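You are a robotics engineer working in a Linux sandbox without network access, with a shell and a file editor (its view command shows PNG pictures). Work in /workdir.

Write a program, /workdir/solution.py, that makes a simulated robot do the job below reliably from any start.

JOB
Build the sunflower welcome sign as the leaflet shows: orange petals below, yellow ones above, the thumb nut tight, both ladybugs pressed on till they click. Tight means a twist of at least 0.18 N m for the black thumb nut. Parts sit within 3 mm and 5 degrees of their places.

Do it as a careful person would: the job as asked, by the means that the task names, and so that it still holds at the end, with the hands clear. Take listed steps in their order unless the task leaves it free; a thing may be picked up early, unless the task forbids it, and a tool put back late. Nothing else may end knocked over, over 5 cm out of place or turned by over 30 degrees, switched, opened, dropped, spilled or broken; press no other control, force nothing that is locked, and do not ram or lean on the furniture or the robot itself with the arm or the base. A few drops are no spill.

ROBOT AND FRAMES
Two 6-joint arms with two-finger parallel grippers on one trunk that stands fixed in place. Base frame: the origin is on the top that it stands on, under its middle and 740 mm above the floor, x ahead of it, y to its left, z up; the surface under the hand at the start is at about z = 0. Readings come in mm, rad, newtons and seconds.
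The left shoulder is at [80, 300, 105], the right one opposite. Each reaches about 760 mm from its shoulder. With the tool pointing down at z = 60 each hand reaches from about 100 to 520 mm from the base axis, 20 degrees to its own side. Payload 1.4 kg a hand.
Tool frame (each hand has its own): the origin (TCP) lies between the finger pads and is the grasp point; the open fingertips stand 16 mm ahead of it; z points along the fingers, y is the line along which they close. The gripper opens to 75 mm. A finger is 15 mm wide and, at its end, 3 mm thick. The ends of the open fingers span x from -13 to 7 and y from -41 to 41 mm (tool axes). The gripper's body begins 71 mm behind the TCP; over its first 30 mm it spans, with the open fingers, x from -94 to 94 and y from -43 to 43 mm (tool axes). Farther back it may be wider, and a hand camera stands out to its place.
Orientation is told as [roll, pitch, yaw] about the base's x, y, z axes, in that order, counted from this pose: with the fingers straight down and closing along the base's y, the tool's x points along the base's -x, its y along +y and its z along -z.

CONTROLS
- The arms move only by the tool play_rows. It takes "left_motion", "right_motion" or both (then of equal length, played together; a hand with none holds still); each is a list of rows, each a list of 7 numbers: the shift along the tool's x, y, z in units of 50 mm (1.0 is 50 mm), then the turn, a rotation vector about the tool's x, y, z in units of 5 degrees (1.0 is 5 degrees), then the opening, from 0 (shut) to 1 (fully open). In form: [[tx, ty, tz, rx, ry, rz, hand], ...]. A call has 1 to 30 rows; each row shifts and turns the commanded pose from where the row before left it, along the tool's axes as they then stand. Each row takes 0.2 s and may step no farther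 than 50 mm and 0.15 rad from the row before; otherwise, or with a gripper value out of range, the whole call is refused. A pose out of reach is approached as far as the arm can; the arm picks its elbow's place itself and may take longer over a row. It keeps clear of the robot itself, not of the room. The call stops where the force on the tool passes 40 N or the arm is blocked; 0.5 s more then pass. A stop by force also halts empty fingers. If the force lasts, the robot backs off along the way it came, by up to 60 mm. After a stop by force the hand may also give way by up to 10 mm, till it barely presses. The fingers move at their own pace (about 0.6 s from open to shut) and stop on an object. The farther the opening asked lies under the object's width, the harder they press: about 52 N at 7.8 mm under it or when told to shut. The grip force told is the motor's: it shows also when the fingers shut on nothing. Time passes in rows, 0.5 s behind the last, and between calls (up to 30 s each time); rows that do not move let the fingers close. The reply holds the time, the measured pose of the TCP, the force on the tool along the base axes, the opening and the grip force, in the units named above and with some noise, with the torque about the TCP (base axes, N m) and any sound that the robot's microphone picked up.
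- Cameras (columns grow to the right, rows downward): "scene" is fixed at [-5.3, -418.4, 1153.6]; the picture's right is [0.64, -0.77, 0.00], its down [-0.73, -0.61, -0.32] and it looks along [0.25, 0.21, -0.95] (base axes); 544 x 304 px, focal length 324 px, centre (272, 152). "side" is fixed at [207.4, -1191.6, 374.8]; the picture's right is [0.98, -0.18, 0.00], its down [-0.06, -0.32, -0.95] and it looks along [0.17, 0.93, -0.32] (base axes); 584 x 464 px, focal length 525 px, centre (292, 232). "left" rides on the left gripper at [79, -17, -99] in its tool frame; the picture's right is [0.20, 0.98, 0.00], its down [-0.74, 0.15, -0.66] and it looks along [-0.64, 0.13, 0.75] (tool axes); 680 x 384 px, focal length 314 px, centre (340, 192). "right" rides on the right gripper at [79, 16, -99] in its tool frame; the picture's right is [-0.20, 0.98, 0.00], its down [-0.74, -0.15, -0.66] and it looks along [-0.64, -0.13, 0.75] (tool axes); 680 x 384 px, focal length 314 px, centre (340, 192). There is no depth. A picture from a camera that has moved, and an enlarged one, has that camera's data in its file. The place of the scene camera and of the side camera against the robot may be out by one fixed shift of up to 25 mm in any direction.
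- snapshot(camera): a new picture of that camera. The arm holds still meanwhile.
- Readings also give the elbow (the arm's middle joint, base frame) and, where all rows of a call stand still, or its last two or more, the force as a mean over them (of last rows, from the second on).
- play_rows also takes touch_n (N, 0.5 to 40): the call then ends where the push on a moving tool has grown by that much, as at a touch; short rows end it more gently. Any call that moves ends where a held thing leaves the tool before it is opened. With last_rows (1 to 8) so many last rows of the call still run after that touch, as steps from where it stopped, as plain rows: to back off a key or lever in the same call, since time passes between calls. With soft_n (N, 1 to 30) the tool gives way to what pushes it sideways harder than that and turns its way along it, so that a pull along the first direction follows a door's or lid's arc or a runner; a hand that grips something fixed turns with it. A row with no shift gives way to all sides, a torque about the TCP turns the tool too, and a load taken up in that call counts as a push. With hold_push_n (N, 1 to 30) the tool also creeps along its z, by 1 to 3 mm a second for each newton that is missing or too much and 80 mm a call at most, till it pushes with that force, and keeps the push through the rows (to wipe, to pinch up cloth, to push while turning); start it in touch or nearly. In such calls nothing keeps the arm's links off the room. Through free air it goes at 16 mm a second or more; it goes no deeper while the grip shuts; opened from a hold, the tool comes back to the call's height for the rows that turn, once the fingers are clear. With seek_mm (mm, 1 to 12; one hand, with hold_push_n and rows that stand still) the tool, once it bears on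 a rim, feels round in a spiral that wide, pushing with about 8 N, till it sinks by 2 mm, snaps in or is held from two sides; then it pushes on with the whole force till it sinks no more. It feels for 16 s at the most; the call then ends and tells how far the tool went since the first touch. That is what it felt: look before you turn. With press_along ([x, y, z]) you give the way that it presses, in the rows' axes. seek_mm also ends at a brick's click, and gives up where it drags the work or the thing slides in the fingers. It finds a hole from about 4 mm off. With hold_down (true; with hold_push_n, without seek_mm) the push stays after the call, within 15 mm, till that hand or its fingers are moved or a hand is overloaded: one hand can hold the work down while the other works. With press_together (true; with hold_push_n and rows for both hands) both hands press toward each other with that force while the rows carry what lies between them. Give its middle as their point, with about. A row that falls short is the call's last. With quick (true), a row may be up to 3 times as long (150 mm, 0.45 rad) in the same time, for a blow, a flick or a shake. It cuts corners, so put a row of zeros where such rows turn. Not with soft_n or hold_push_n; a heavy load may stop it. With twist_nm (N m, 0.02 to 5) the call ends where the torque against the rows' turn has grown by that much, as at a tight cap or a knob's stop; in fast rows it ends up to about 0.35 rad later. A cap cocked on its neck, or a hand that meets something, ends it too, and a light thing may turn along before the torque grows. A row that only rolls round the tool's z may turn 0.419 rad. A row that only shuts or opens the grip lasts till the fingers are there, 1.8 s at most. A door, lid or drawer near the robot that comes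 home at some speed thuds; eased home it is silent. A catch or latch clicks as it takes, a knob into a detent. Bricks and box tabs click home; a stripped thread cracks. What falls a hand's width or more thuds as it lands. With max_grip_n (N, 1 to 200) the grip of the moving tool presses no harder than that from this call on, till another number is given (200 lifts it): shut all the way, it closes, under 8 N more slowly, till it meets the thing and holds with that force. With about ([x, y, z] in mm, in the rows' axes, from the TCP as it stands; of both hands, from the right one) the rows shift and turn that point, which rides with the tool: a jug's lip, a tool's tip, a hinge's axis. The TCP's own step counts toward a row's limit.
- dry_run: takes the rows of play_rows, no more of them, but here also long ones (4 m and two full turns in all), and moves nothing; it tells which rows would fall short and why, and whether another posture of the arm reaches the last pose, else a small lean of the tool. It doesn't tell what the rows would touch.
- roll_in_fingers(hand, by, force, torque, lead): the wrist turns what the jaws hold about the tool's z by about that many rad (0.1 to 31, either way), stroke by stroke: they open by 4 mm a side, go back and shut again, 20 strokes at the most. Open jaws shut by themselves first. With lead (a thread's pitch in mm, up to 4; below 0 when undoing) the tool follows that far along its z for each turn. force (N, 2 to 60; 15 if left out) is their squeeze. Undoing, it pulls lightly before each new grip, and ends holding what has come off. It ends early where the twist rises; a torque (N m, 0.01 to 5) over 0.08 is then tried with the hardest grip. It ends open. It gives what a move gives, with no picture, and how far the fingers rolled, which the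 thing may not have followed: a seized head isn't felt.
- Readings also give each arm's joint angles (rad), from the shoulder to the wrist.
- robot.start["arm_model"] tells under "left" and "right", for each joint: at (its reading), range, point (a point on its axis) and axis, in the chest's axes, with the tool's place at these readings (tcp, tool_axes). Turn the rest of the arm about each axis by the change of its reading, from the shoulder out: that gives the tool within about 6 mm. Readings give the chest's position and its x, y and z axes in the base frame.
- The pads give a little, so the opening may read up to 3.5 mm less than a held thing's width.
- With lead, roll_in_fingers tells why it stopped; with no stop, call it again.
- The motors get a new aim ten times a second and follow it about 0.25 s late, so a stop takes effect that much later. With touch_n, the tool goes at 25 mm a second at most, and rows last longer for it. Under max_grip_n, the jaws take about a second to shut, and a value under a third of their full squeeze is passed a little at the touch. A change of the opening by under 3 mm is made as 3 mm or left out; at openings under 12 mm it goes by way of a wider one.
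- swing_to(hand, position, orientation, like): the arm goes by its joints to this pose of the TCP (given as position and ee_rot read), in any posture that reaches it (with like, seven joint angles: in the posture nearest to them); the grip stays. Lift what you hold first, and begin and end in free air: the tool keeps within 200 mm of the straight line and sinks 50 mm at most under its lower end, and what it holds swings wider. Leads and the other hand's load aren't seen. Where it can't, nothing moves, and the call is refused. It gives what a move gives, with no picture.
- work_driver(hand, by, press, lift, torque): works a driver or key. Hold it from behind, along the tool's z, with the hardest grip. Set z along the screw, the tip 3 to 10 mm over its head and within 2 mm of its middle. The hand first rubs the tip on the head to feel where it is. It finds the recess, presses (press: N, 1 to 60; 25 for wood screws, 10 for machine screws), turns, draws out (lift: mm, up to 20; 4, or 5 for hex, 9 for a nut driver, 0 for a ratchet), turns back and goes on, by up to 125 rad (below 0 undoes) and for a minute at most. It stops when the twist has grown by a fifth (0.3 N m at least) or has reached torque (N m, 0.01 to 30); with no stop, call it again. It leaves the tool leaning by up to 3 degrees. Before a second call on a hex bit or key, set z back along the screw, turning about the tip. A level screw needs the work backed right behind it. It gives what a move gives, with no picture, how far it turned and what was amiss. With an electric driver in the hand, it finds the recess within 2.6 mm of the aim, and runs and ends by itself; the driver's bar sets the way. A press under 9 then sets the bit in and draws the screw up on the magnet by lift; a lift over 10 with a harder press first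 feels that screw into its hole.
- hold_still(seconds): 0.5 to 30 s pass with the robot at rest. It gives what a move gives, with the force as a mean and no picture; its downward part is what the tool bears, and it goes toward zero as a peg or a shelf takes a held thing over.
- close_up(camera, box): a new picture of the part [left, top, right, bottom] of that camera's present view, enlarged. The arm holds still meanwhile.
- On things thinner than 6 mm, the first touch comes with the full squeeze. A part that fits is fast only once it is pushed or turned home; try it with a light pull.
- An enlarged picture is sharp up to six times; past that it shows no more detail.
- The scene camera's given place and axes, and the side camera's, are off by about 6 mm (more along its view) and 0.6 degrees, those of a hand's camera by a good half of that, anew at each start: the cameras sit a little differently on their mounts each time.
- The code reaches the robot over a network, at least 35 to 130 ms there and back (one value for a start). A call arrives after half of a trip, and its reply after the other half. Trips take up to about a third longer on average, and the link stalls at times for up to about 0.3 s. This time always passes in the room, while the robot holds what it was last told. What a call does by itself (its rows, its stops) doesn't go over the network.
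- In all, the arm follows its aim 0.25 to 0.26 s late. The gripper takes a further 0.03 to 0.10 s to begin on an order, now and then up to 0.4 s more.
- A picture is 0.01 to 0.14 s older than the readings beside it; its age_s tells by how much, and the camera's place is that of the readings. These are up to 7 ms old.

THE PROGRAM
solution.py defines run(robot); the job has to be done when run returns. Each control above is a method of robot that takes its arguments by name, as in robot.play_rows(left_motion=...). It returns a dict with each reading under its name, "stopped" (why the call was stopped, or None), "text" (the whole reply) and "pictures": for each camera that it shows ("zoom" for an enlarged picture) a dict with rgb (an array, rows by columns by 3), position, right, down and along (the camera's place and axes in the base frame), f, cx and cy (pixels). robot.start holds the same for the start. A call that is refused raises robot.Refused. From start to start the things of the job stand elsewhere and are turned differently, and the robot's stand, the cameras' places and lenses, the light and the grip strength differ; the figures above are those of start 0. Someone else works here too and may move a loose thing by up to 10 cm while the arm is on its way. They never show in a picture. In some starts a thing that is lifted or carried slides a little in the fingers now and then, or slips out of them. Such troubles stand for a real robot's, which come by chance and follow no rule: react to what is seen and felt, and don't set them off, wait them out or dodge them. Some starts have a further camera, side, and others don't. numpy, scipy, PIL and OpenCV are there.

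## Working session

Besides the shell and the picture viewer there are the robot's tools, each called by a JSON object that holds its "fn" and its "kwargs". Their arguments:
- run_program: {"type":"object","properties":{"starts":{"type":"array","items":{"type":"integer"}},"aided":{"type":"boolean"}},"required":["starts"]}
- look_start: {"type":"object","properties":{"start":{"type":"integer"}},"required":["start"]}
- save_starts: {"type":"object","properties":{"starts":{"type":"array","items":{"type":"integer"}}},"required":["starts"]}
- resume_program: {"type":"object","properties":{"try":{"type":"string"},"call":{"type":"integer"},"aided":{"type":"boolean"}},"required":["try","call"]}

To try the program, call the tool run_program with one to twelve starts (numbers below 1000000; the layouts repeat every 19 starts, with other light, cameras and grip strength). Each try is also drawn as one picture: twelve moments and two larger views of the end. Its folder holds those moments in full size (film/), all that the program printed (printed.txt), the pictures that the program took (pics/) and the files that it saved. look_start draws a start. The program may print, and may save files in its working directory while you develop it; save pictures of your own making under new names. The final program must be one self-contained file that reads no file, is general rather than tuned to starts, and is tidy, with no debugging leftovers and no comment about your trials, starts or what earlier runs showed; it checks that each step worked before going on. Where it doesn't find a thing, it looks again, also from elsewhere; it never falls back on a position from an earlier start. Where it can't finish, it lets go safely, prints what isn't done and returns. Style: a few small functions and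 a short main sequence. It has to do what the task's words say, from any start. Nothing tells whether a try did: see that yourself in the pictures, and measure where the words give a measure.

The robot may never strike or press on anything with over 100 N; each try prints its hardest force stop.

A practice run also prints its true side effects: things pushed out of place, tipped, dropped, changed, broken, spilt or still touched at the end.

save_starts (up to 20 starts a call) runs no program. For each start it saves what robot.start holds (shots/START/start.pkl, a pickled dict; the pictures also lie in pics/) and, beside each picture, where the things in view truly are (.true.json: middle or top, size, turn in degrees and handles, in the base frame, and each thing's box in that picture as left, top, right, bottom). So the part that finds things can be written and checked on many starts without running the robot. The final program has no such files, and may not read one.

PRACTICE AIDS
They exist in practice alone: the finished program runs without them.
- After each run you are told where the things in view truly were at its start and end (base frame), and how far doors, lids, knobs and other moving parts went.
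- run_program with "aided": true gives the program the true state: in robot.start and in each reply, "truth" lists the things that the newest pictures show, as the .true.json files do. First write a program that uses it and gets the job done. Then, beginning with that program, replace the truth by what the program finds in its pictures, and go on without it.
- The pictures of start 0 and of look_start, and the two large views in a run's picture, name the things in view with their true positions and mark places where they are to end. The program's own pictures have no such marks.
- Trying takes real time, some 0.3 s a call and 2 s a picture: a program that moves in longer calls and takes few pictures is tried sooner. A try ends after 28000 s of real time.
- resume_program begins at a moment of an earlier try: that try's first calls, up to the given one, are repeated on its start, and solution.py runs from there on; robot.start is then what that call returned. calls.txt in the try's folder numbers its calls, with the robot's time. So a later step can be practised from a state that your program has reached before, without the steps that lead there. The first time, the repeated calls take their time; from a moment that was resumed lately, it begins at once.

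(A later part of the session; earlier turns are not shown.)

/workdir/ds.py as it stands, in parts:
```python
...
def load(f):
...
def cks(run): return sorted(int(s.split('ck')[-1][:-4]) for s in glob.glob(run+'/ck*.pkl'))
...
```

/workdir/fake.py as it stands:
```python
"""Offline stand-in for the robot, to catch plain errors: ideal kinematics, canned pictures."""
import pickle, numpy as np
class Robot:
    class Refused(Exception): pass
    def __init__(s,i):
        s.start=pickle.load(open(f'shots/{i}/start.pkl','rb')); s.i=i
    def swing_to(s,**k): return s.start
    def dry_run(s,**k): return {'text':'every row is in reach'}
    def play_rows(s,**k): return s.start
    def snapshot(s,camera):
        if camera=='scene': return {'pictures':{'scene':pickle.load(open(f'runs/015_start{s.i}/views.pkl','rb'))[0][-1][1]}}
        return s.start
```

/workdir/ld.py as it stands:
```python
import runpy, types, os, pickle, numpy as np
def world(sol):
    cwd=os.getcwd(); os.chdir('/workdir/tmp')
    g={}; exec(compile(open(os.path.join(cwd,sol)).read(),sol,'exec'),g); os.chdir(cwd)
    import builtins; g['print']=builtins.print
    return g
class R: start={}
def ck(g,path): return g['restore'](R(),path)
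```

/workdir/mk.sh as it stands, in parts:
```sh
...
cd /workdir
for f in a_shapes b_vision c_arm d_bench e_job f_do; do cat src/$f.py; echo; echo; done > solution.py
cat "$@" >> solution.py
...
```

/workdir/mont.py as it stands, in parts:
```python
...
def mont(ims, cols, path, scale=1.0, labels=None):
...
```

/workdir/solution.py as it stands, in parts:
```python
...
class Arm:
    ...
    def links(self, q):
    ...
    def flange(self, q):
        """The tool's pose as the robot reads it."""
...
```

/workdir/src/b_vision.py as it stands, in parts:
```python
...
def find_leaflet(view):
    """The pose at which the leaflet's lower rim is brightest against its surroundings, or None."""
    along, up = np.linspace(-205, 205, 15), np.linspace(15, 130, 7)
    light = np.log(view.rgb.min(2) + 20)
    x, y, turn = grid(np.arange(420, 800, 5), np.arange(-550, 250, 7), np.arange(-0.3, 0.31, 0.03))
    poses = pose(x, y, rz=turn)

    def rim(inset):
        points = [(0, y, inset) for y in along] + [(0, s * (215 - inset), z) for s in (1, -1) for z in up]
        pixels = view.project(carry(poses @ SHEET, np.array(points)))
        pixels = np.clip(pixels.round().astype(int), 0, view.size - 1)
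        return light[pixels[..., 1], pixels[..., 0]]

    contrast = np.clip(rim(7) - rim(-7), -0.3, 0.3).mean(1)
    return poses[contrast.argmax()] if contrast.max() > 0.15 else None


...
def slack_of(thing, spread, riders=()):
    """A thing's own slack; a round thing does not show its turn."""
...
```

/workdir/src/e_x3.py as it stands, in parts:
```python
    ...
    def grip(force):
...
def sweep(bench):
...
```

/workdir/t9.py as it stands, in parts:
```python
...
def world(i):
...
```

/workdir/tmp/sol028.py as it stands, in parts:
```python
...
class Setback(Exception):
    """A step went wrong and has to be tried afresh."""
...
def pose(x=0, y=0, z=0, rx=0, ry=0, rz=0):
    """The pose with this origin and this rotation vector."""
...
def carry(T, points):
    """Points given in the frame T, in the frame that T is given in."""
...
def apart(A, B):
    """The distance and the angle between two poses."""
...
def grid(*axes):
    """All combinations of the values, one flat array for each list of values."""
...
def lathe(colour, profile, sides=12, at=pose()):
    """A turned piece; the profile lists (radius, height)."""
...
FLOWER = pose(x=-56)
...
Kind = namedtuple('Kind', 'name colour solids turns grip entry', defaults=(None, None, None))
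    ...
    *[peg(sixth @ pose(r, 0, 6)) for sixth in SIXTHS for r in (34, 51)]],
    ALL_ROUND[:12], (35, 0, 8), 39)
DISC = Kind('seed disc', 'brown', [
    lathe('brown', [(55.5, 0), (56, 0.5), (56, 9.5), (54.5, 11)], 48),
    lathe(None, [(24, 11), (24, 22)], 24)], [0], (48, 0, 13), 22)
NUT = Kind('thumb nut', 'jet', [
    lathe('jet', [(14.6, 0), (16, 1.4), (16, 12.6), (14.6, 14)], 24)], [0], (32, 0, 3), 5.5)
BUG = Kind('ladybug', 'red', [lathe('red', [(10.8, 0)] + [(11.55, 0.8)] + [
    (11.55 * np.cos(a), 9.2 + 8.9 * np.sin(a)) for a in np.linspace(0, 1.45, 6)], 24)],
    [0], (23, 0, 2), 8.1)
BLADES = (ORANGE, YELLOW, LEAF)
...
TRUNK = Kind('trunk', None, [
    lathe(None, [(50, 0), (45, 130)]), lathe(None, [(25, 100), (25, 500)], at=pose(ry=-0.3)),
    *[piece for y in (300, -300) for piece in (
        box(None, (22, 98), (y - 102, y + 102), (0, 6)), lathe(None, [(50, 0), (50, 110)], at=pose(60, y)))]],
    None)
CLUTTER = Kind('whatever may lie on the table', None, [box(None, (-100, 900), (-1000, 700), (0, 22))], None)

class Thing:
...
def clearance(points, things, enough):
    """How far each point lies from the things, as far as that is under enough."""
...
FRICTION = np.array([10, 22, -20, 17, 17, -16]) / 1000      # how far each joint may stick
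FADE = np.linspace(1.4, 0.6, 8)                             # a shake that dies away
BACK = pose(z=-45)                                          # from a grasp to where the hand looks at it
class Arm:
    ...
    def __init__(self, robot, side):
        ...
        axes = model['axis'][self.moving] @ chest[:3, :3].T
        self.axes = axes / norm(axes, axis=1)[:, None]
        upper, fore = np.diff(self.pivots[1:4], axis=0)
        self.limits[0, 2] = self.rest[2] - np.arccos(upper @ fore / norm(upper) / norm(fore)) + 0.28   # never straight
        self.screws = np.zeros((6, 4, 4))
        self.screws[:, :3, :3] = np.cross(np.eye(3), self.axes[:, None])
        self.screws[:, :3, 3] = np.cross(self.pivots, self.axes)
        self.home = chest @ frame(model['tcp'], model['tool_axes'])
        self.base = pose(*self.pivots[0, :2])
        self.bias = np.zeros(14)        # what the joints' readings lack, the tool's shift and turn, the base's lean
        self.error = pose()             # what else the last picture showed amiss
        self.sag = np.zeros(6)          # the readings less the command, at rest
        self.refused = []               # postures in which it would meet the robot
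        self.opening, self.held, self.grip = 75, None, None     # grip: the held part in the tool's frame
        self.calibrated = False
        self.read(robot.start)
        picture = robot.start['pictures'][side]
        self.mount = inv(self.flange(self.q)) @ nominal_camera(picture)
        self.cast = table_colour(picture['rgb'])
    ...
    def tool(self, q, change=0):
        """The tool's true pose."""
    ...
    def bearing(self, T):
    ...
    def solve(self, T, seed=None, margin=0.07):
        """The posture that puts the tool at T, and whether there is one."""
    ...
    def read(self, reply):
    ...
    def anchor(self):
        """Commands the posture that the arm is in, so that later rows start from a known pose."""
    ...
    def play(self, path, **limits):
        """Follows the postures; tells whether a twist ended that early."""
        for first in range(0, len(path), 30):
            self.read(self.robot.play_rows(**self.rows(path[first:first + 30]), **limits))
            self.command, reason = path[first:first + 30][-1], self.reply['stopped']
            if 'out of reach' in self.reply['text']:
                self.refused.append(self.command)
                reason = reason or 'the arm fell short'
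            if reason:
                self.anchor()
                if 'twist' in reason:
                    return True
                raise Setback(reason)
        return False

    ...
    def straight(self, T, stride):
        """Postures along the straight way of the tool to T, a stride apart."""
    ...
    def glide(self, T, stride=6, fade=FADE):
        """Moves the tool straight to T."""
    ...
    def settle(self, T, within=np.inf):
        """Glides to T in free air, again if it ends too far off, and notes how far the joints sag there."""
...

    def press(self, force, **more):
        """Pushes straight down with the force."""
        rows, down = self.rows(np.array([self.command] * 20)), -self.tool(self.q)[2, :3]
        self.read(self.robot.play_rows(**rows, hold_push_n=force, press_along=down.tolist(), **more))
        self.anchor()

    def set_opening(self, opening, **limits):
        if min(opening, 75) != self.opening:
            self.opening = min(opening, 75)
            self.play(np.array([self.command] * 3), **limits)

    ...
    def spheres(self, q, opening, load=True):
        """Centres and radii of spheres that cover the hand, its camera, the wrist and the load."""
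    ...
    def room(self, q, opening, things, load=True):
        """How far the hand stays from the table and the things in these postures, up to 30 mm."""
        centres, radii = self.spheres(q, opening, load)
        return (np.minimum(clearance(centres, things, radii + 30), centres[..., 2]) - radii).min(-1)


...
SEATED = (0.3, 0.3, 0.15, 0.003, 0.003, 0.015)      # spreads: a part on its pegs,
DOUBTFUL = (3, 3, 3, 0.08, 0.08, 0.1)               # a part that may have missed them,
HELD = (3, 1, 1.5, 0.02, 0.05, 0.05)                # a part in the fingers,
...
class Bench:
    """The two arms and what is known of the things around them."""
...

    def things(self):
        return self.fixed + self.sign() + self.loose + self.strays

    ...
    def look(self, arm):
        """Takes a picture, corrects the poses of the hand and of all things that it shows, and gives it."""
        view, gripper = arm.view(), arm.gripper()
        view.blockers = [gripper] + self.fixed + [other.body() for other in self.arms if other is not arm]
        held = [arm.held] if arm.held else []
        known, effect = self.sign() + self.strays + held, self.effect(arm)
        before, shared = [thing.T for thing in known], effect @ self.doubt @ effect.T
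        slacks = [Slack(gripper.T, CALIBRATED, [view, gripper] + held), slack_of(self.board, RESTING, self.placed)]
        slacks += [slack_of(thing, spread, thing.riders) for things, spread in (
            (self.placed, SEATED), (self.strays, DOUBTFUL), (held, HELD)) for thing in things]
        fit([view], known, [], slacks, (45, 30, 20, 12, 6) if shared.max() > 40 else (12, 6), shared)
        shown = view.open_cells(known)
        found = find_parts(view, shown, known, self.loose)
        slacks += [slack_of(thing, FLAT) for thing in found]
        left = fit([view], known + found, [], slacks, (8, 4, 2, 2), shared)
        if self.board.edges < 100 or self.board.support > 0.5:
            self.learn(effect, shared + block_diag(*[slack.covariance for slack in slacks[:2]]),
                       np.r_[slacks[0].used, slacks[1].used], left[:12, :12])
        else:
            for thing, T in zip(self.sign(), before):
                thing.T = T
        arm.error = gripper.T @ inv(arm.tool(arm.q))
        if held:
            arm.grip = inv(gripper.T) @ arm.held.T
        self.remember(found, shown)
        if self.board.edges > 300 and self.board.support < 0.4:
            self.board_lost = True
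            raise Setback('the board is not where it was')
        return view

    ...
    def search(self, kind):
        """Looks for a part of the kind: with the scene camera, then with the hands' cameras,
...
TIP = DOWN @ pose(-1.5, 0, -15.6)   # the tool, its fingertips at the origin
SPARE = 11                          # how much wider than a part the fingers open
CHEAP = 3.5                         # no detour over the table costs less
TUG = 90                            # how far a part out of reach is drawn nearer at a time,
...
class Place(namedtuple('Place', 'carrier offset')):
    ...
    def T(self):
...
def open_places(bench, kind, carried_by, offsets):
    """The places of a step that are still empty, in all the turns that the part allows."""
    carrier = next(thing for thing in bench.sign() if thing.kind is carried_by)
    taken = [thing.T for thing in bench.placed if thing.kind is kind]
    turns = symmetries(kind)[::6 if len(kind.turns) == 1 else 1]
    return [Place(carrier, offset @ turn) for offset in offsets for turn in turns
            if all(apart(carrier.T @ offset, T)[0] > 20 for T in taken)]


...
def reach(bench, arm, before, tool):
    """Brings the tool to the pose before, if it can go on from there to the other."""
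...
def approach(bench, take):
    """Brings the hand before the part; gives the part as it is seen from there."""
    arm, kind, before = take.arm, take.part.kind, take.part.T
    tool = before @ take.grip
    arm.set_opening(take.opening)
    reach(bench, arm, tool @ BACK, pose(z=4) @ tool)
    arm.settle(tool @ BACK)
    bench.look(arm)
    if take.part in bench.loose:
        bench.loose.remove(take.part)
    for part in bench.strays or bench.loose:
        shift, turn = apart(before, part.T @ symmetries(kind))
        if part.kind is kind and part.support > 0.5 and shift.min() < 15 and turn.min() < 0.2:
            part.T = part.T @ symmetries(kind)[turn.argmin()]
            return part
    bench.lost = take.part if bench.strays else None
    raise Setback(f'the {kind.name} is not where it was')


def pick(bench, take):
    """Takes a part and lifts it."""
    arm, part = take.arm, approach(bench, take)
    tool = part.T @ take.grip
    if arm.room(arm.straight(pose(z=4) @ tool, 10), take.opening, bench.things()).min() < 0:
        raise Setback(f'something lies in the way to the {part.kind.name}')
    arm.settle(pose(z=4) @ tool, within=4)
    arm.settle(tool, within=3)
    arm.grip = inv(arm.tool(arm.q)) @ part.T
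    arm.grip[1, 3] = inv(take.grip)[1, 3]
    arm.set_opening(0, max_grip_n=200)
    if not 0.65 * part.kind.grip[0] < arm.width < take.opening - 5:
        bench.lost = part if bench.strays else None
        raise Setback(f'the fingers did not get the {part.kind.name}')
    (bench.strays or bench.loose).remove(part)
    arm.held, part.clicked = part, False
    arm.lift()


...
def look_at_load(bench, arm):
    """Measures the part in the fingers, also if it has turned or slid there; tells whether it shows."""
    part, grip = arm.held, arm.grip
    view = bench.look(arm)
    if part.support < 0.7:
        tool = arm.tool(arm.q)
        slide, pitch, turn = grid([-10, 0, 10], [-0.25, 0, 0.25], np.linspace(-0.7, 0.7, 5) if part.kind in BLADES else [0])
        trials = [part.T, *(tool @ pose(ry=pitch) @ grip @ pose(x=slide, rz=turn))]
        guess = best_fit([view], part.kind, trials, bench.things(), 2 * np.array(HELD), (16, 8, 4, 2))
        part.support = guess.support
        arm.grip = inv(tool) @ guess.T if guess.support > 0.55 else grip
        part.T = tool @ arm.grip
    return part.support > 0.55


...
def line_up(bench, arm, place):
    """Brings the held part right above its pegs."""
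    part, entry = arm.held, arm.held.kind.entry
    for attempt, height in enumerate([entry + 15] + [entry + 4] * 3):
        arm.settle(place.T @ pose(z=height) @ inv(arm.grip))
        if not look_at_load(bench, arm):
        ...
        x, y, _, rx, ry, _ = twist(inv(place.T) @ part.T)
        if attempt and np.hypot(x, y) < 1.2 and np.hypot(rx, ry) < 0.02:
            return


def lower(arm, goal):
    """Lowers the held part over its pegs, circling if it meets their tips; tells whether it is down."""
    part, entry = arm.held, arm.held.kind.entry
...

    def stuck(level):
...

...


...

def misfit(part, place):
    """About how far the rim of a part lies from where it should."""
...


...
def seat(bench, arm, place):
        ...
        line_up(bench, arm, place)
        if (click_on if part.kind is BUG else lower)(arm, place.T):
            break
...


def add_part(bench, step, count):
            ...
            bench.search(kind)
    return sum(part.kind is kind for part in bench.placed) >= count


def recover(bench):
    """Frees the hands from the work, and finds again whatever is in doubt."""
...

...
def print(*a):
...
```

```bash
cd /workdir; ls runs | head -40 | tr '\n' ' '; ls runs/001*/pics runs/002*/pics runs/003*/pics 2>/dev/null | grep png | tr '\n' ' '; cat runs/028_start10/printed.txt | head; python - <<'E'
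import json
d=json.load(open('shots/10/pics/000_scene.true.json'))
print(d.keys()); 
for t in d['things'][:20]: print(t)
E
```

```text
002_start1 003_start0 004_start0 005_start0 006_start0 007_start0 008_start0 009_start0 009_start5 010_start5 011_start5 012_start0 013_start0 014_start0 015_start0 015_start1 015_start10 015_start11 015_start2 015_start3 015_start4 015_start5 015_start6 015_start7 015_start8 015_start9 016_start0 016_start3 016_start5 017_start0 017_start5 018_start0 018_start5 019_start5 020_start2 021_start1 021_start12 021_start3 021_start6 021_start7 000_left.png 000_right.png 000_scene.png 000_side.png 000_left.png 000_right.png 000_scene.png 000_side.png 001_zoom.png dict_keys(['time_s', 'things'])
{'name': 'blue sign board', 'centre': [330.0, -320.0, 39.0], 'size': [360.0, 235.0, 78.0], 'yaw': -90.0, 'tilt': 0, 'foot_top_z': [0.0, 78.0], 'box': [249, 82, 354, 170]}
{'name': 'orange petal', 'centre': [235.0, -95.0, 6.0], 'size': [92.0, 45.0, 11.0], 'yaw': 1.0, 'tilt': 0, 'foot_top_z': [0.0, 11.0], 'box': [257, 161, 271, 183]}
{'name': 'orange petal', 'centre': [149.0, -7.0, 6.0], 'size': [92.0, 45.0, 11.0], 'yaw': 180.0, 'tilt': 0, 'foot_top_z': [0.0, 11.0], 'box': [245, 191, 259, 214]}
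{'name': 'orange petal', 'centre': [346.0, -93.0, 6.0], 'size': [92.0, 45.0, 11.0], 'yaw': 12.0, 'tilt': 0, 'foot_top_z': [0.0, 11.0], 'box': [242, 139, 258, 158]}
{'name': 'orange petal', 'centre': [385.0, -7.0, 6.0], 'size': [92.0, 45.0, 11.0], 'yaw': -16.0, 'tilt': 0, 'foot_top_z': [0.0, 11.0], 'box': [220, 138, 232, 161]}
{'name': 'orange petal', 'centre': [510.0, -72.0, 6.0], 'size': [92.0, 45.0, 11.0], 'yaw': -12.0, 'tilt': 0, 'foot_top_z': [0.0, 11.0], 'box': [220, 105, 232, 127]}
{'name': 'orange petal', 'centre': [473.0, 41.0, 6.0], 'size': [92.0, 45.0, 11.0], 'yaw': 90.0, 'tilt': 0, 'foot_top_z': [0.0, 11.0], 'box': [194, 129, 216, 142]}
{'name': 'star plate', 'centre': [501.0, -607.0, 8.0], 'size': [128.0, 140.0, 17.0], 'yaw': -89.0, 'tilt': 0, 'foot_top_z': [0.0, 17.0], 'box': [323, 48, 356, 75]}
{'name': 'yellow petal', 'centre': [204.0, 135.0, 6.0], 'size': [82.0, 45.0, 11.0], 'yaw': -62.0, 'tilt': 0, 'foot_top_z': [0.0, 11.0], 'box': [204, 199, 220, 218]}
{'name': 'yellow petal', 'centre': [274.0, 232.0, 6.0], 'size': [82.0, 45.0, 11.0], 'yaw': -175.0, 'tilt': 0, 'foot_top_z': [0.0, 11.0], 'box': [174, 193, 188, 213]}
{'name': 'yellow petal', 'centre': [466.0, 233.0, 6.0], 'size': [82.0, 45.0, 11.0], 'yaw': 54.0, 'tilt': 0, 'foot_top_z': [0.0, 11.0], 'box': [150, 154, 172, 166]}
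{'name': 'yellow petal', 'centre': [393.0, 114.0, 6.0], 'size': [82.0, 45.0, 11.0], 'yaw': -122.0, 'tilt': 0, 'foot_top_z': [0.0, 11.0], 'box': [186, 156, 207, 168]}
{'name': 'yellow petal', 'centre': [518.0, -244.0, 6.0], 'size': [82.0, 45.0, 11.0], 'yaw': 146.0, 'tilt': 0, 'foot_top_z': [0.0, 11.0], 'box': [257, 86, 268, 105]}
{'name': 'yellow petal', 'centre': [640.0, 158.0, 6.0], 'size': [82.0, 45.0, 11.0], 'yaw': -55.0, 'tilt': 0, 'foot_top_z': [0.0, 11.0], 'box': [153, 106, 167, 124]}
{'name': 'brown seed disc', 'centre': [61.0, -497.0, 11.0], 'size': [112.0, 112.0, 22.0], 'yaw': -82.0, 'tilt': 0, 'foot_top_z': [0.0, 22.0], 'box': [360, 148, 390, 176]}
{'name': 'green wooden leaf', 'centre': [574.0, -743.0, 6.0], 'size': [88.0, 47.0, 11.0], 'yaw': -129.0, 'tilt': 0, 'foot_top_z': [0.0, 11.0], 'box': [347, 29, 368, 40]}
```

```bash
cd /workdir; ls runs/00[1-4]*/pics/*zoom.png; python - <<'E'
import cv2
im=cv2.imread('runs/028_start10/f066.jpg')[10:130,500:680]
cv2.imwrite('tmp/a.png',cv2.resize(im,None,fx=5,fy=5,interpolation=cv2.INTER_CUBIC))
E
```

```text
runs/003_start0/pics/001_zoom.png
runs/004_start0/pics/010_zoom.png
runs/004_start0/pics/011_zoom.png
runs/004_start0/pics/020_zoom.png
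runs/004_start0/pics/021_zoom.png
runs/004_start0/pics/022_zoom.png
runs/004_start0/pics/023_zoom.png
```

View /workdir/runs/002_start1/pics/001_zoom.png

```text
The path /workdir/runs/002_start1/pics/001_zoom.png does not exist. Please provide a valid path.
```

```bash
cd /workdir; python - <<'E'
import cv2,glob
from mont import mont
fs=['runs/003_start0/pics/001_zoom.png']+sorted(glob.glob('runs/004_start0/pics/*zoom.png'))
mont([cv2.imread(f) for f in fs],4,'tmp/m.png',0.55,[f[-22:] for f in fs])
E
```

```text
(no output)
```

View /workdir/tmp/m.png

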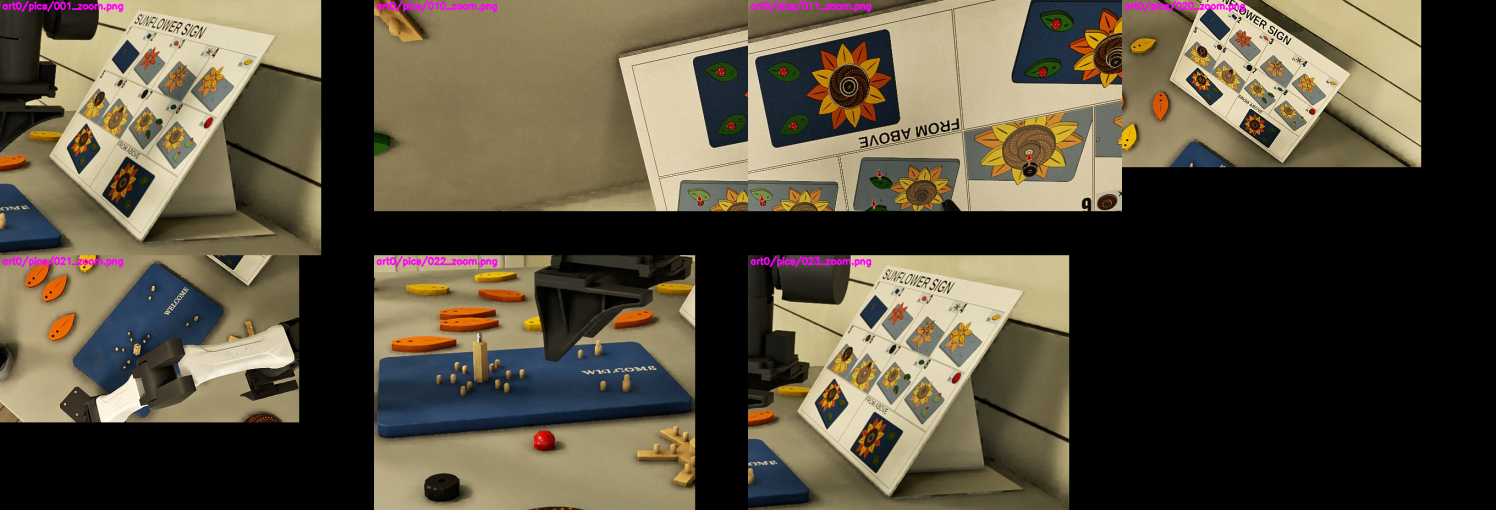

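```bash
cd /workdir; python - <<'E'
import cv2,numpy as np
im=cv2.imread('runs/004_start0/pics/011_zoom.png')
a=cv2.resize(im[50:270,0:290],None,fx=4,fy=4,interpolation=cv2.INTER_CUBIC)
cv2.imwrite('tmp/a.png',a[::-1,::-1])
E
```

```text
(no output)
```

View /workdir/tmp/a.png

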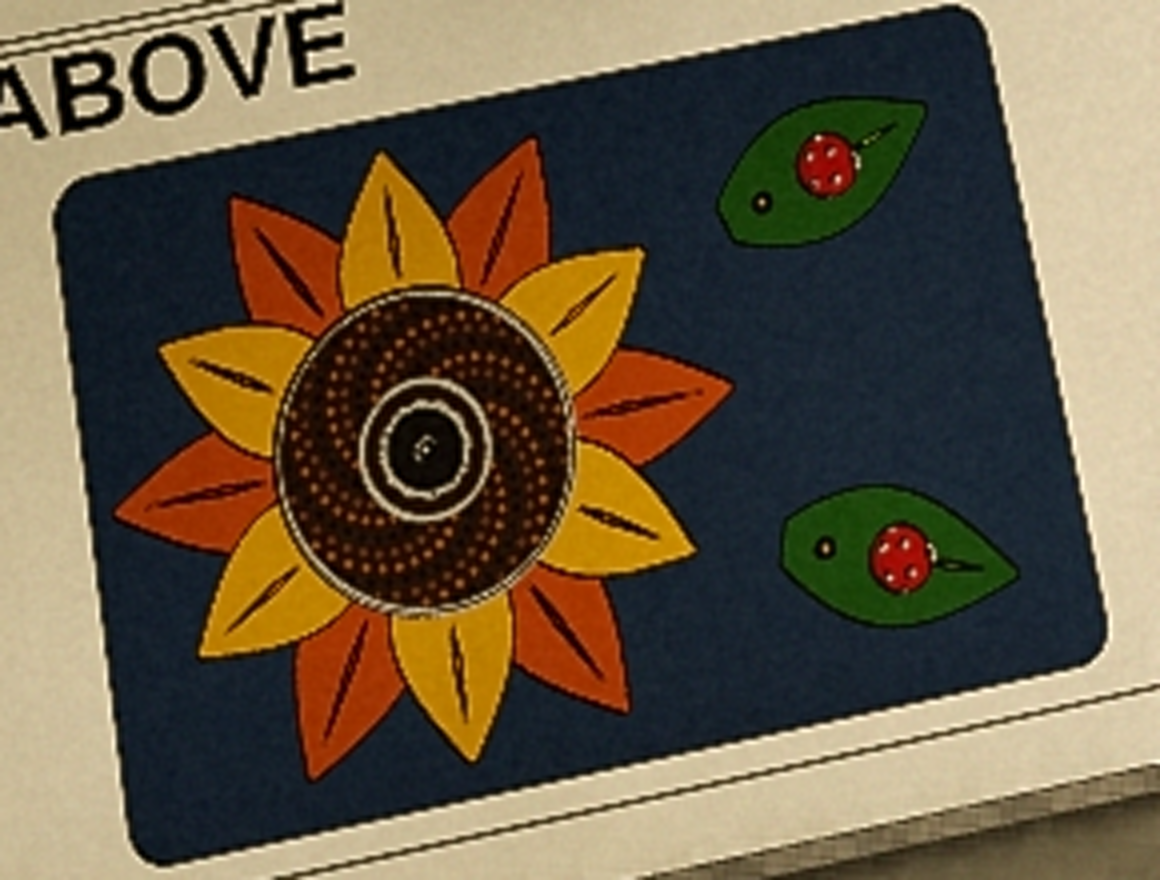

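```bash
cd /workdir; cat > m2.py <<'E'
from ds import *
g=world('solution.py')
np.set_printoptions(precision=2,suppress=True,linewidth=200)
R=[]
for run in sorted(glob.glob('runs/028_start*')):
    for c in cks(run):
        try: b=ck(g,f'{run}/ck{c}.pkl')
        except Exception as e: continue
        for a in b.arms:
            F=np.array(a.reply[a.side+'_force']); T=np.array(a.reply[a.side+'_ft_torque'])
            L=a.links(a.q); ax=(L[:,:3,:3]@a.axes[...,None])[...,0]; pv=g['carry'](L,a.pivots[:,None])[:,0]
            lev=(a.flange(a.q)[:3,3]-pv)/1000
            tau=np.cross(ax,lev)@F+ax@T
            R.append(np.r_[tau,(a.command-a.q)*1000,F])
            if F[2]>4: print(run,c,F,T,'tau',tau,'lag',(a.command-a.q)*1000,'sag',a.sag*1000,'K',-tau/(a.command-a.q+a.sag))
R=np.array(R)
for j in range(6): print(j,np.polyfit(R[:,6+j]/1000,R[:,j],1),np.corrcoef(R[:,6+j],R[:,j])[0,1],R[:,6+j].std(),R[:,j].std())
E
OMP_NUM_THREADS=1 python m2.py
```

```text
runs/028_start0 109 [ 0.6  1.5 31.8] [ 0.13 -0.21  0.02] tau [ 0.28 -5.71 -6.66  1.33  0.34 -0.  ] lag [  -7.63   73.68   77.26 -141.02  -27.86    2.65] sag [  2.55 -20.   -20.    20.    15.85  -0.53] K [ 55.97 106.35 116.29  10.99  28.4    0.3 ]
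runs/028_start18 262 [0.9 1.3 6.7] [0.   0.04 0.03] tau [ 0.32 -1.1  -1.3   0.33  0.04 -0.  ] lag [ -3.61  19.63  14.94 -32.8   -5.08   2.36] sag [-0.36  6.14 -0.85 -0.34 -2.05 -1.16] K [81.21 42.74 92.24  9.88  5.92  0.91]
runs/028_start18 280 [-0.7  0.9  6.8] [ 0.01 -0.03 -0.02] tau [ 0.08 -1.09 -0.9   0.61  0.13  0.06] lag [ -6.22  16.24  16.41 -36.34  -9.48   2.93] sag [ 0.09  5.47 -0.68  0.86 -1.53 -1.51] K [ 13.75  50.2   56.91  17.27  12.1  -41.24]
runs/028_start2 394 [ 2.  -0.7  5.1] [-0.01  0.03  0.02] tau [-0.17 -1.54 -1.65 -0.28 -0.08  0.03] lag [  3.64  -6.32  22.03 -20.92   7.     8.26] sag [-1.7   5.37  4.11 -0.56  2.46 -2.41] K [   87.99 -1619.32    63.1    -12.83     8.85    -5.16]
runs/028_start4 685 [0.  2.2 6. ] [ 0.05 -0.04  0.01] tau [ 0.41 -1.16 -1.31  0.08 -0.09  0.02] lag [-2.07  2.62  2.83 -3.73 -2.29 -0.8 ] sag [2.39 2.21 2.92 0.74 0.53 3.5 ] K [-1264.12   239.64   228.7     26.52   -48.58    -6.45]
0 [ 1.63 -0.04] 0.04975803544361781 5.512853282179413 0.18011174621819223
1 [-2.87  0.09] -0.10263557780833889 13.561859524765321 0.37981871833236214
2 [-32.97  -0.07] -0.7342420730049174 13.999392400955792 0.6285751051023574
3 [7.03 0.01] 0.2325172160216513 12.108344688860644 0.3660821128988486
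4 [-4.28 -0.  ] -0.3570587162435136 7.328938641661568 0.0878022280635335
5 [-1.36  0.  ] -0.3727266854652232 10.898166420739091 0.039797300465939774
```

```bash
cd /workdir; grep -v '^   fit' runs/028_start0/log.txt | cut -c1-170 | head -40; cat runs/028_start0/printed.txt | head -5
```

```text
start 0
== checkpoint 2
  BEARINGS [1, 1, 6, 6, 2, 2, 1] [ 309. -262.    0.    0.    2.] [array([-2.,  2.]), array([  3., -17.])] 59.7
== checkpoint 51
star plate right cost 2.2 [ 467. -491.   -0.    0.   50.] r 449 grip [  1.  -0.   9.  16. 180.] open 46 t 59.7
    width 30.0 grip [   2.    0.   11.   16. -180.]
== checkpoint 61
  seat [ 252. -263.   16.    0.  -88.] grip [  2.  -0.  11.  16. 180.] 0.92 t 94.0
    lined [ 0.5 -0.1 42.5  0.2  0.  -0.2] 0.95 [-3. -2.  5. -5. -6. -6.]
    down True [ 0.6  0.2  0.8 -0.1 -0.5  0. ] [-0.8, -0.2, 2.4]
    sits 0.4 [-0.2  0.  -0.1  0.  -0.1  0.1] 0.97 1038
== checkpoint 75
seed disc right cost 1.3 [ 285. -636.    0.    0.    0.] r 404 grip [   0.    0.   13.    0. -150.] open 59 t 189.3
    width 46.9 grip [   0.    0.   13.    0. -150.]
== checkpoint 85
  seat [ 251. -264.   33.    0. -178.] grip [  -1.   -1.   13.    1. -150.] 0.93 t 227.9
    lined [ 8.6  1.8 45.4  0.1 -0.2  0.1] 0.97 [  4. -20. -20.  20.  -0.   2.]
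    CIRCLE 75.4
    down False [10.7  4.3 42.2  0.9 -0.3  0.4] [-0.2, 1.7, 31.7]
    lined [ 8.7  3.1 45.5  0.4 -0.8 -0. ] 0.97 [  3. -20. -20.  20.  16.  -1.]
    CIRCLE 75.2
    down False [11.   4.1 42.1  0.8 -0.4  0.5] [0.6, 1.5, 31.8]
Trying again: the seed disc does not go down
== checkpoint 109
  seat [ 251. -265.   33.    0. -148.] grip [  -1.   -1.   13.    4. -150.] 0.97 t 316.8
    lined [ 8.7 -1.6 45.5  0.1 -0.8 -0.1] 0.97 [  8. -20. -20.  20.  14.   7.]
    CIRCLE 76.2
    STOP 353.8 stopped in row 16 (right hand): the force on the tool passed its limit at 40 N (the readings are from after the stop); the commanded pose is now the measur
Trying again: stopped in row 16 (right hand): the force on the tool passed its limit at 40 N (the readings are from after the stop); the commanded pose is now the measure
== checkpoint 127
  seat [ 252. -265.   33.    0.  122.] grip [  -1.   -1.   13.    4. -150.] 0.97 t 357.9
    lined [-0.   1.  23.1  0.2 -0.1  0.1] 0.98 [ 1. -0.  5. -4.  3. -2.]
    down True [-0.6 -0.4  0.5 -0.2 -0.  -0. ] [-0.8, 0.9, 0.8]
    sits 0.9 [-0.  -0.1  0.8 -0.  -0.   0.1] 0.95 473
== checkpoint 143
thumb nut right cost 1.2 [ 195. -519.    0.    0.    0.] r 257 grip [   0.    0.    3.    0. -150.] open 43 t 398.2
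Trying again: the thumb nut is not where it was
== checkpoint 148
  SEARCH thumb nut 414.8
== checkpoint 159
```

```bash
cd /workdir; cat > m3.py <<'E'
import sys
sys.argv=sys.argv[:1]
exec(open('t9.py').read().split("if __name__")[0])
import re
np.set_printoptions(precision=0,suppress=True,linewidth=200)
D=pickle.load(open('runs/028_start4/sweep.pkl','rb'))
b=Bench(fake.Robot(4)); arm=b.arms[0]
print(arm.pivots, arm.home[:3,3])
mast=Thing(Kind('m',None,TRUNK.solids[:2],None),pose())
col=Thing(Kind('m',None,[lathe(None,[(50,0),(50,330)],at=pose(60,300))],None),pose())
low=Thing(Kind('m',None,[lathe(None,[(50,0),(50,110)],at=pose(60,300))],None),pose())
rows=[]
for side,path,text,links,fl,piv in D:
    if side=='left': continue
    m=re.search(r"row (\d+): the arm would meet (the robot's body|the other arm|\w+ \w+); short by ([\d.]+)",text)
    k=int(m.group(1))-1 if m else None
    c,r=arm.spheres(path,75)
    J=carry(links,piv[:,None])[:,:,0]
    fore=J[:,2,None]+(J[:,3]-J[:,2])[:,None]*np.linspace(0,1,6)[:,None]
    g=lambda c,r,t:(clearance(c,[t],r+200+0*c[...,0])-r).min(1)
    G=np.c_[g(c,r,mast),g(fore,35,mast),g(c,r,col),g(c,r,low),g(fore,35,col)]
    if k is None: rows.append((0,0,*G.min(0),*G.min(0))); continue
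    rows.append((1+('other' in m.group(2)),float(m.group(3)),*G[k],*G[:k].min(0)))
R=np.array(rows)
h=R[R[:,0]>0]
print('hit kind short | at hit: hand-mast fore-mast hand-col hand-low fore-col | before')
for x in h[np.argsort(-np.minimum(h[:,2],h[:,5]))][:40]: print(x)
print('free',(R[:,0]==0).sum()); print(np.percentile(R[R[:,0]==0][:,2:7],[5,25,50],axis=0))
print(np.percentile(R[:,7:],[1,5,10,25,50],axis=0))
E
OMP_NUM_THREADS=1 python m3.py; grep -h -B4 -A3 'UNSETTLED' runs/028_start*/log.txt | grep -v '  fit' | cut -c1-160 | head -70
```

```text
[[  60. -300.   64.]
 [  80. -300.  105.]
 [ 195. -298.  342.]
 [ 447. -296.  361.]
 [ 485. -295.  286.]
 [ 445. -295.  251.]] [ 398. -293.  121.]
hit kind short | at hit: hand-mast fore-mast hand-col hand-low fore-col | before
[  1.  61. 102. 169. 200. 200. 200. 130. 200. 200. 200. 200.]
[  1.  15.  32.  14.  33.  33. 181.  35.  32.  13.  13. 157.]
[  1.  29.  30. 103.  40.  40. 151.  39. 103.  55.  55. 165.]
[  1.  10.  33.  97.   7.  28. 143.  50. 114.  16.  38. 150.]
[  1.  26.  18.   6. 107. 114. 200.  -4.  26.  32.  57. 170.]
[  2.  19. 168. 127. -35.  18.  90. 178. 141.  -0.  32. 102.]
[  1.  12.  17.   6.  51.  51. 173.  17.  25.  32.  32. 137.]
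[  1.  17.  56.  96.  15.  15. 154.  72. 107.  36.  36. 177.]
[  1.  26.  15.  65.  42.  42. 177.  24.  65.  53.  53. 185.]
[  1.  15.  15.  16.  26.  26. 128.  22.  34.   4.  11. 101.]
[  2.  18. 101. 114. -24.  13. 140. 118. 126.   8.  14. 148.]
[  1.   6.  30.  41.  13.  13. 101.  37.  60. -11.  -1.  83.]
[  2.  32. 145. 123. -58.   9.  86. 152. 126. -23.  29.  98.]
[  1.  22.  92.  85. -27.   3.  44. 107.  85.  -1.   3.  55.]
[  1.  20. 126.  96. -33.   2.  54. 137.  96.  -0.  16.  78.]
[  1.  10.   2.  94.  47.  83. 154.  19. 111.  41.  83. 154.]
[  1.  10.   2. 115.  56.  64. 130.  17. 131.  66.  66. 139.]
[  1.  18.   1.  27.  66.  92. 178.  16.  45.  37.  82. 143.]
[  1.  18.  89.  99.   1.   1. 130. 106. 106.  20.  20. 153.]
[  1.   9.   1.  81.  13.  43. 111.  19.  98.  13.  49. 111.]
[  1.   7. 130.  88.  -1.   1. 107. 140. 101.  33.  33. 126.]
[  1.   8.   1. 152. 179. 179. 200.  18. 158. 188. 188. 200.]
[  2.   3. 200.  92. -19.   1. 101. 200.  92.  16.  16. 127.]
[  1.   7.   0.  46.  -0.  -0.  54.  15.  59. -10. -10.  45.]
[  1.  11.   9.  74.  -2.  -1. 107.  27.  91.  -0.  16. 107.]
[  1.   4.  -2.  90. 134. 134. 200.  -2. 106. 135. 135. 200.]
[  1.  22.  -2.  73.  44.  87. 134.   9.  88.  35.  61. 126.]
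[  1.  10.  -2. 134. 118. 118. 200.  13. 149. 129. 129. 200.]
[  1.   9.  -2. 108. 200. 200. 200.   5. 114. 200. 200. 200.]
[  1.  14.  -3. 134. 200. 200. 200.  10. 142. 200. 200. 200.]
[  1.  10.  -3. 114. 102. 125. 192.   5. 132. 110. 134. 198.]
[  1.  31.  53. 101. -38.  -3.  47.  60. 101.  -7.  -3.  58.]
[  1.   7.  -4.  91. 177. 177. 200.  13. 104. 187. 187. 200.]
[  1.  19.  73. 109. -14.  -4.  61.  83. 109.  -7.   7.  83.]
[  1.   4.  83.   2. -15.  -4. 129.  88.  21. -32.  -4.  85.]
[  1.  18.  -5. 112. 195. 200. 200. -14. 124. 195. 200. 200.]
[  1.   6.  -5. 134. 200. 200. 200.  -8. 134. 200. 200. 200.]
[  1.  11.  -5. 106. 139. 153. 200.  -1. 121. 138. 138. 200.]
[  1.   5.  -5.  96.  28.  75. 135.  11. 112.  19.  66. 135.]
[  1.  12.  -6.  73. 187. 200. 200.  11.  87. 174. 200. 200.]
free 27
[[-14.   9. -42.   3.  74.]
 [  5.  15. -20.  27.  93.]
 [ 17.  18.  13.  46. 115.]]
[[-34.   9. -37.  -6.  56.]
 [-29.  16. -23.  -0.  70.]
 [-26.  26.  -7.  13.  88.]
 [-16.  66.  25.  39. 126.]
 [ -3.  97.  95.  97. 199.]]
== checkpoint 351
leaf right cost 5.8 [ 533. -609.    0.    0.   73.] r 564 grip [-18.  -0.   7.  25.   7.] open 57.5 t 1066.1
    UNSETTLED [ 1.61 -3.65  6.46]
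    UNSETTLED [ 0.17 -3.13  9.71]
Trying again: the fingers did not get the leaf
== checkpoint 364
leaf right cost 7.0 [ 534. -610.   -0.    0.   73.] r 566 grip [ -15.   -0.    6.   45. -177.] open 57.5 t 1115.3
--
    sits 1.1 [ 0.2  0.3  0.4  0.3 -0.7  0.1] 1.0 410
== checkpoint 262
    UNSETTLED [ 0.81 -0.55  3.01]
== checkpoint 276
leaf right cost 4.6 [ 479. -686.    0.    0. -124.] r 570 grip [-1.  1.  6. 40. 30.] open 74 t 839.7
--
Trying again: the robot is in its own way
== checkpoint 297
yellow petal right cost 2.2 [340. 133.   0.   0.  -3.] r 515 grip [ -4.  -0.   3.   9. 180.] open 56 t 793.8
    UNSETTLED [-2.58 -3.49 -3.09]
    UNSETTLED [-2.26 -3.25 -1.36]
    width 44.0 grip [  -6.    0.    1.    9. -180.]
== checkpoint 310
--
== checkpoint 402
yellow petal right cost 0.8 [137. -40.   0.   0. -81.] r 271 grip [ -4.   0.   2.   0. 180.] open 56 t 1095.7
    UNSETTLED [ 5.06  0.15 -1.77]
    UNSETTLED [ 4.92 -1.11 -0.35]
Trying again: the fingers did not get the yellow petal
== checkpoint 417
yellow petal right cost 2.1 [137. -39.  -0.   0. -81.] r 272 grip [ -4.  -0.   3.   9. 180.] open 56 t 1151.4
```

```bash
cd /workdir; cp -r src tmp/src028; python - <<'E'
import re
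def sub(f,a,b):
    s=open(f).read(); assert s.count(a)==1,(f,a,s.count(a)); open(f,'w').write(s.replace(a,b))
A,B,C,D,E_,F=[f'src/{n}.py' for n in 'a_shapes b_vision c_arm d_bench e_job f_do'.split()]
# shapes
sub(A,"ALL_ROUND[:12], (35, 0, 8), 39)","ALL_ROUND[:12], (35, 0, 8), 51)")
sub(A,"[0], (48, 0, 13), 22)","[0], (48, 0, 13), 34)")
sub(A,"lathe(None, [(50, 0), (45, 130)]), lathe(None, [(25, 100), (25, 500)], at=pose(ry=-0.3)),","lathe(None, [(56, 0), (53, 135)]), lathe(None, [(35, 100), (35, 500)], at=pose(ry=-0.3)),")
sub(A,"CLUTTER = Kind(","PARKED_ARM = Kind('parked arm', None, [lathe(None, [(68, 0), (68, 140), (50, 330)])], None)\nCLUTTER = Kind(")
# memory
sub(B,"""    x, y, turn = grid(np.arange(420, 800, 5), np.arange(-550, 250, 7), np.arange(-0.3, 0.31, 0.03))
    poses = pose(x, y, rz=turn)

    def rim(inset):
""","""    x, y = grid(np.arange(420, 800, 5), np.arange(-550, 250, 7))

    def rim(poses, inset):
""")
sub(B,"""    contrast = np.clip(rim(7) - rim(-7), -0.3, 0.3).mean(1)
    return poses[contrast.argmax()] if contrast.max() > 0.15 else None
""","""    least, best = 0.15, None
    for turn in np.arange(-0.3, 0.31, 0.03):
        poses = pose(x, y, rz=turn)
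        contrast = np.clip(rim(poses, 7) - rim(poses, -7), -0.3, 0.3).mean(1)
        if contrast.max() > least:
            least, best = contrast.max(), poses[contrast.argmax()]
    return best
""")
sub(C,"""        centres, radii = self.spheres(q, opening, load)
        return (np.minimum(clearance(centres, things, radii + 30), centres[..., 2]) - radii).min(-1)
""","""        rooms = []
        for some in np.array_split(q.reshape(-1, 6), q.size // 1500 + 1):
            centres, radii = self.spheres(some, opening, load)
            gaps = clearance(centres, things + [self.neighbour], radii + 30)
            rooms.append((np.minimum(gaps, centres[..., 2]) - radii).min(-1))
        return np.concatenate(rooms).reshape(q.shape[:-1])
""")
sub(C,"""        self.base = pose(*self.pivots[0, :2])
""","""        self.base = pose(*self.pivots[0, :2])
        self.neighbour = Thing(PARKED_ARM, pose(*self.pivots[0, :2] * [1, -1]))
""")
sub(C,"FADE = np.linspace","STIFFNESS = np.array([80, 80, 80, 10, 10, 10]) * 1000       # of each joint, in N mm per rad\nFADE = np.linspace")
sub(C,"if 'twist' in reason:","if 'torque' in reason:")
sub(C,"tells whether a twist ended that early","tells whether a rising torque ended that early")
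s=open(C).read(); a=s.index("    def press("); b=s.index("    def set_opening(")
open(C,'w').write(s[:a]+'''    def press(self, force):
        """Bends the joints so that the held part bears straight down with the force, and eases off again."""
        heights = (self.tool(self.q + 1e-4 * np.eye(7, 6, -1)) @ self.grip)[:, 2, 3]
        bend = force * (heights[0] - heights[1:]) / 1e-4 / STIFFNESS
        self.play(self.command + np.outer(np.interp(range(18), [0, 8, 14, 17], [0, 1, 1, 0]), bend))

    def drive(self, path, **limits):
        """Follows the postures without a shake, each joint commanded ahead by its friction."""
        ahead = 0.9 * np.abs(FRICTION) * np.clip(np.gradient(path, axis=0) / 0.002, -1, 1)
        return self.play((path + ahead - self.sag)[1:], **limits)

'''+s[b:])
sub(D,"DOUBTFUL = (3,","SCREWED = (0.01, 0.01, 1, 1e-4, 1e-4, 1e-4)         # the nut along its thread,\nDOUBTFUL = (3,")
sub(D,"""        slacks += [slack_of(thing, spread, thing.riders) for things, spread in (
            (self.placed, SEATED), (self.strays, DOUBTFUL), (held, HELD)) for thing in things]
""","""        slacks += [slack_of(thing, spread, thing.riders) for things, spread in (
            (self.placed, SEATED), (self.seated(NUT), SCREWED), (self.strays, DOUBTFUL), (held, HELD))
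            for thing in things]
""")
sub(D,"""    def things(self):""","""    def seated(self, kind):
        return [part for part in self.placed if part.kind is kind]

    def things(self):""")
sub(E_,"taken = [thing.T for thing in bench.placed if thing.kind is kind]","taken = [part.T for part in bench.seated(kind)]")
sub(F,"""    if take.part in bench.loose:
""","""    if take.opening and take.part in bench.loose:       # only a tug may go by an earlier picture
""")
sub(F,"""    if arm.room(arm.straight(pose(z=4) @ tool, 10), take.opening, bench.things()).min() < 0:
        raise Setback(f'something lies in the way to the {part.kind.name}')
    arm.settle(pose(z=4) @ tool, within=4)
    arm.settle(tool, within=3)
""","""    above = pose(z=4) @ tool @ pose(z=-11)
    if arm.room(arm.straight(pose(z=4) @ tool, 10), take.opening, bench.things()).min() < 0:
        raise Setback(f'something lies in the way to the {part.kind.name}')
    arm.settle(above, within=2.5)
    if apart(above, arm.tool(arm.q))[0] > (take.opening - part.kind.grip[0]) / 3:
        arm.refused.append(arm.solve(tool)[0])
        raise Setback(f'the hand does not get right above the {part.kind.name}')
    arm.glide(pose(z=2) @ tool)
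    arm.settle(tool, within=3)
""")
sub(F,"""        bench.lost = part if bench.strays else None
        raise Setback(f'the fingers did not get the {part.kind.name}')
    (bench.strays or bench.loose).remove(part)
""","""        bench.lost = part
        raise Setback(f'the fingers did not get the {part.kind.name}')
""")
sub(F,"""    arm.set_opening(0, max_grip_n=200)
""","""    (bench.strays or bench.loose).remove(part)
    arm.set_opening(0, max_grip_n=200)
""")
sub(F,"""        slide, pitch, turn = grid([-10, 0, 10], [-0.25, 0, 0.25], np.linspace(-0.7, 0.7, 5) if part.kind in BLADES else [0])
""","""        slide, pitch, turn = grid([-10, 0, 10], [0] if part.kind in (NUT, BUG) else [-0.25, 0, 0.25],
                                  np.linspace(-0.7, 0.7, 5) if part.kind in BLADES else [0])
""")
sub(F,"""        if attempt and np.hypot(x, y) < 1.2 and np.hypot(rx, ry) < 0.02:
            return
""","""        if attempt and np.hypot(x, y) < 1.2 and np.hypot(rx, ry) < 0.02:
            return
    if apart(place.T @ pose(z=height), part.T)[0] > 4:
        arm.refused.append(arm.solve(place.T @ inv(arm.grip))[0])
        raise Setback(f'the {part.kind.name} does not get right above its place')
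""")
s=open(F).read(); a=s.index("def lower("); b=s.index("def misfit(")
open(F,'w').write(s[:a]+'''def sink(arm, goal):
    """Lowers the held part till it meets something; gives its height over the goal."""
    level = height = (inv(goal) @ arm.held.T)[2, 3]
    while level > -2 and height < level + 3.5:
        level = max(level - 9, -2)
        arm.glide(goal @ pose(z=level) @ inv(arm.grip), 2.5, FADE[-4:])
        height = (inv(goal) @ arm.held.T)[2, 3]
    return height


def lower(arm, goal):
    """Lowers the held part over its pegs, and presses a ladybug on. Where it meets the pegs' tips,
    it is lifted and tried a little aside, along a spiral. Tells whether it is home."""
    part, height = arm.held, None
    for k in range(10):
        aim = goal @ pose(*0.8 * np.sqrt(k) * np.array([np.cos(2.4 * k), np.sin(2.4 * k)]), rz=0.015 * np.sin(1.7 * k))
        if k:
            arm.settle(aim @ pose(z=height + 3) @ inv(arm.grip))
        height = sink(arm, aim)
        if part.kind is BUG and not part.clicked:
            arm.press(18)
        if part.clicked if part.kind is BUG else height < 3.5:
            return True
    return False


'''+s[b:])
sub(F,"if (click_on if part.kind is BUG else lower)(arm, place.T):","if lower(arm, place.T):")
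sub(F,"return sum(part.kind is kind for part in bench.placed) >= count","return len(bench.seated(kind)) >= count")
sub(F,"def recover(bench):",'''def stroke(bench, arm, span):
    """Postures in which the open hand turns clockwise round the nut, by the span or as far as it can."""
    axis = bench.board.T @ FLOWER @ pose(z=69)
    turns = arm.bearing(axis) + np.linspace(span, -span, 31) / 2
    q, ok = arm.solve(pose(*axis[:3, 3], rz=turns) @ TIP, margin=0.1)
    ok &= arm.room(q, NUT_OPENING, bench.things()) > 1
    runs = np.split(np.arange(len(ok)), np.flatnonzero(np.diff(ok)) + 1)
    return q[max(runs, key=lambda run: ok[run].sum())] if ok.any() else q[:0]


def turn_nut(bench, span, squeeze, torque):
    """Gives the nut one stroke; tells whether it is down on the disc and took the torque (N m)."""
    arm = max(bench.arms, key=lambda arm: len(stroke(bench, arm, span)))
    arm.set_opening(NUT_OPENING)
    for height in (4, 0):
        path = stroke(bench, arm, span)
        if len(path) < 8:
            raise Setback('there is no room to turn the nut')
        start = arm.tool(path[0])
        if height:
            reach(bench, arm, pose(z=15) @ start, start)
        arm.settle(pose(z=height) @ start)
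        if height:
            bench.look(arm)
    arm.set_opening(0, max_grip_n=squeeze)
    if abs(arm.width - NUT.grip[0]) > 5:
        raise Setback('the fingers did not get the nut')
    stopped = arm.drive(path, twist_nm=torque)
    if not stopped:
        arm.anchor()
    arm.set_opening(NUT_OPENING)
    return stopped and bench.seated(NUT)[0].T[2, 3] < 70.5


def recover(bench):''')
sub(E_,"CHEAP = 3.5 ","NUT_OPENING = 58                    # how wide they open to go back round the nut\nCHEAP = 3.5 ")
E
grep -n "click_on\|CIRCLE\|PRESS" src/dbg.py; OMP_NUM_THREADS=1 python m1.py
```

```text
43:wrap(G, 'click_on', None, lambda r, a, T: print('    click', r, tw(inv(T) @ a.held.T), a.reply[a.side + '_force']))
45:wrap(Arm, 'press', None, lambda r, a, f, **k: print('    PRESS', f, k, a.held.clicked, now()))
56:    if len(path) == 13 and len(fade) == 2 and self.held: print('    CIRCLE', self.held.T[2, 3].round(1))
start 10 10 0.0
imports 97 92 0.6
world 174 151 3.0
view 333 322 4.2
leaflet 333 322 5.4
cells 333 322 5.5
parts 333 326 7.5
sees 576 185 8.5
star 576 213 9.0
prospects 576 189 13.9
rough 576 220 37.3
```

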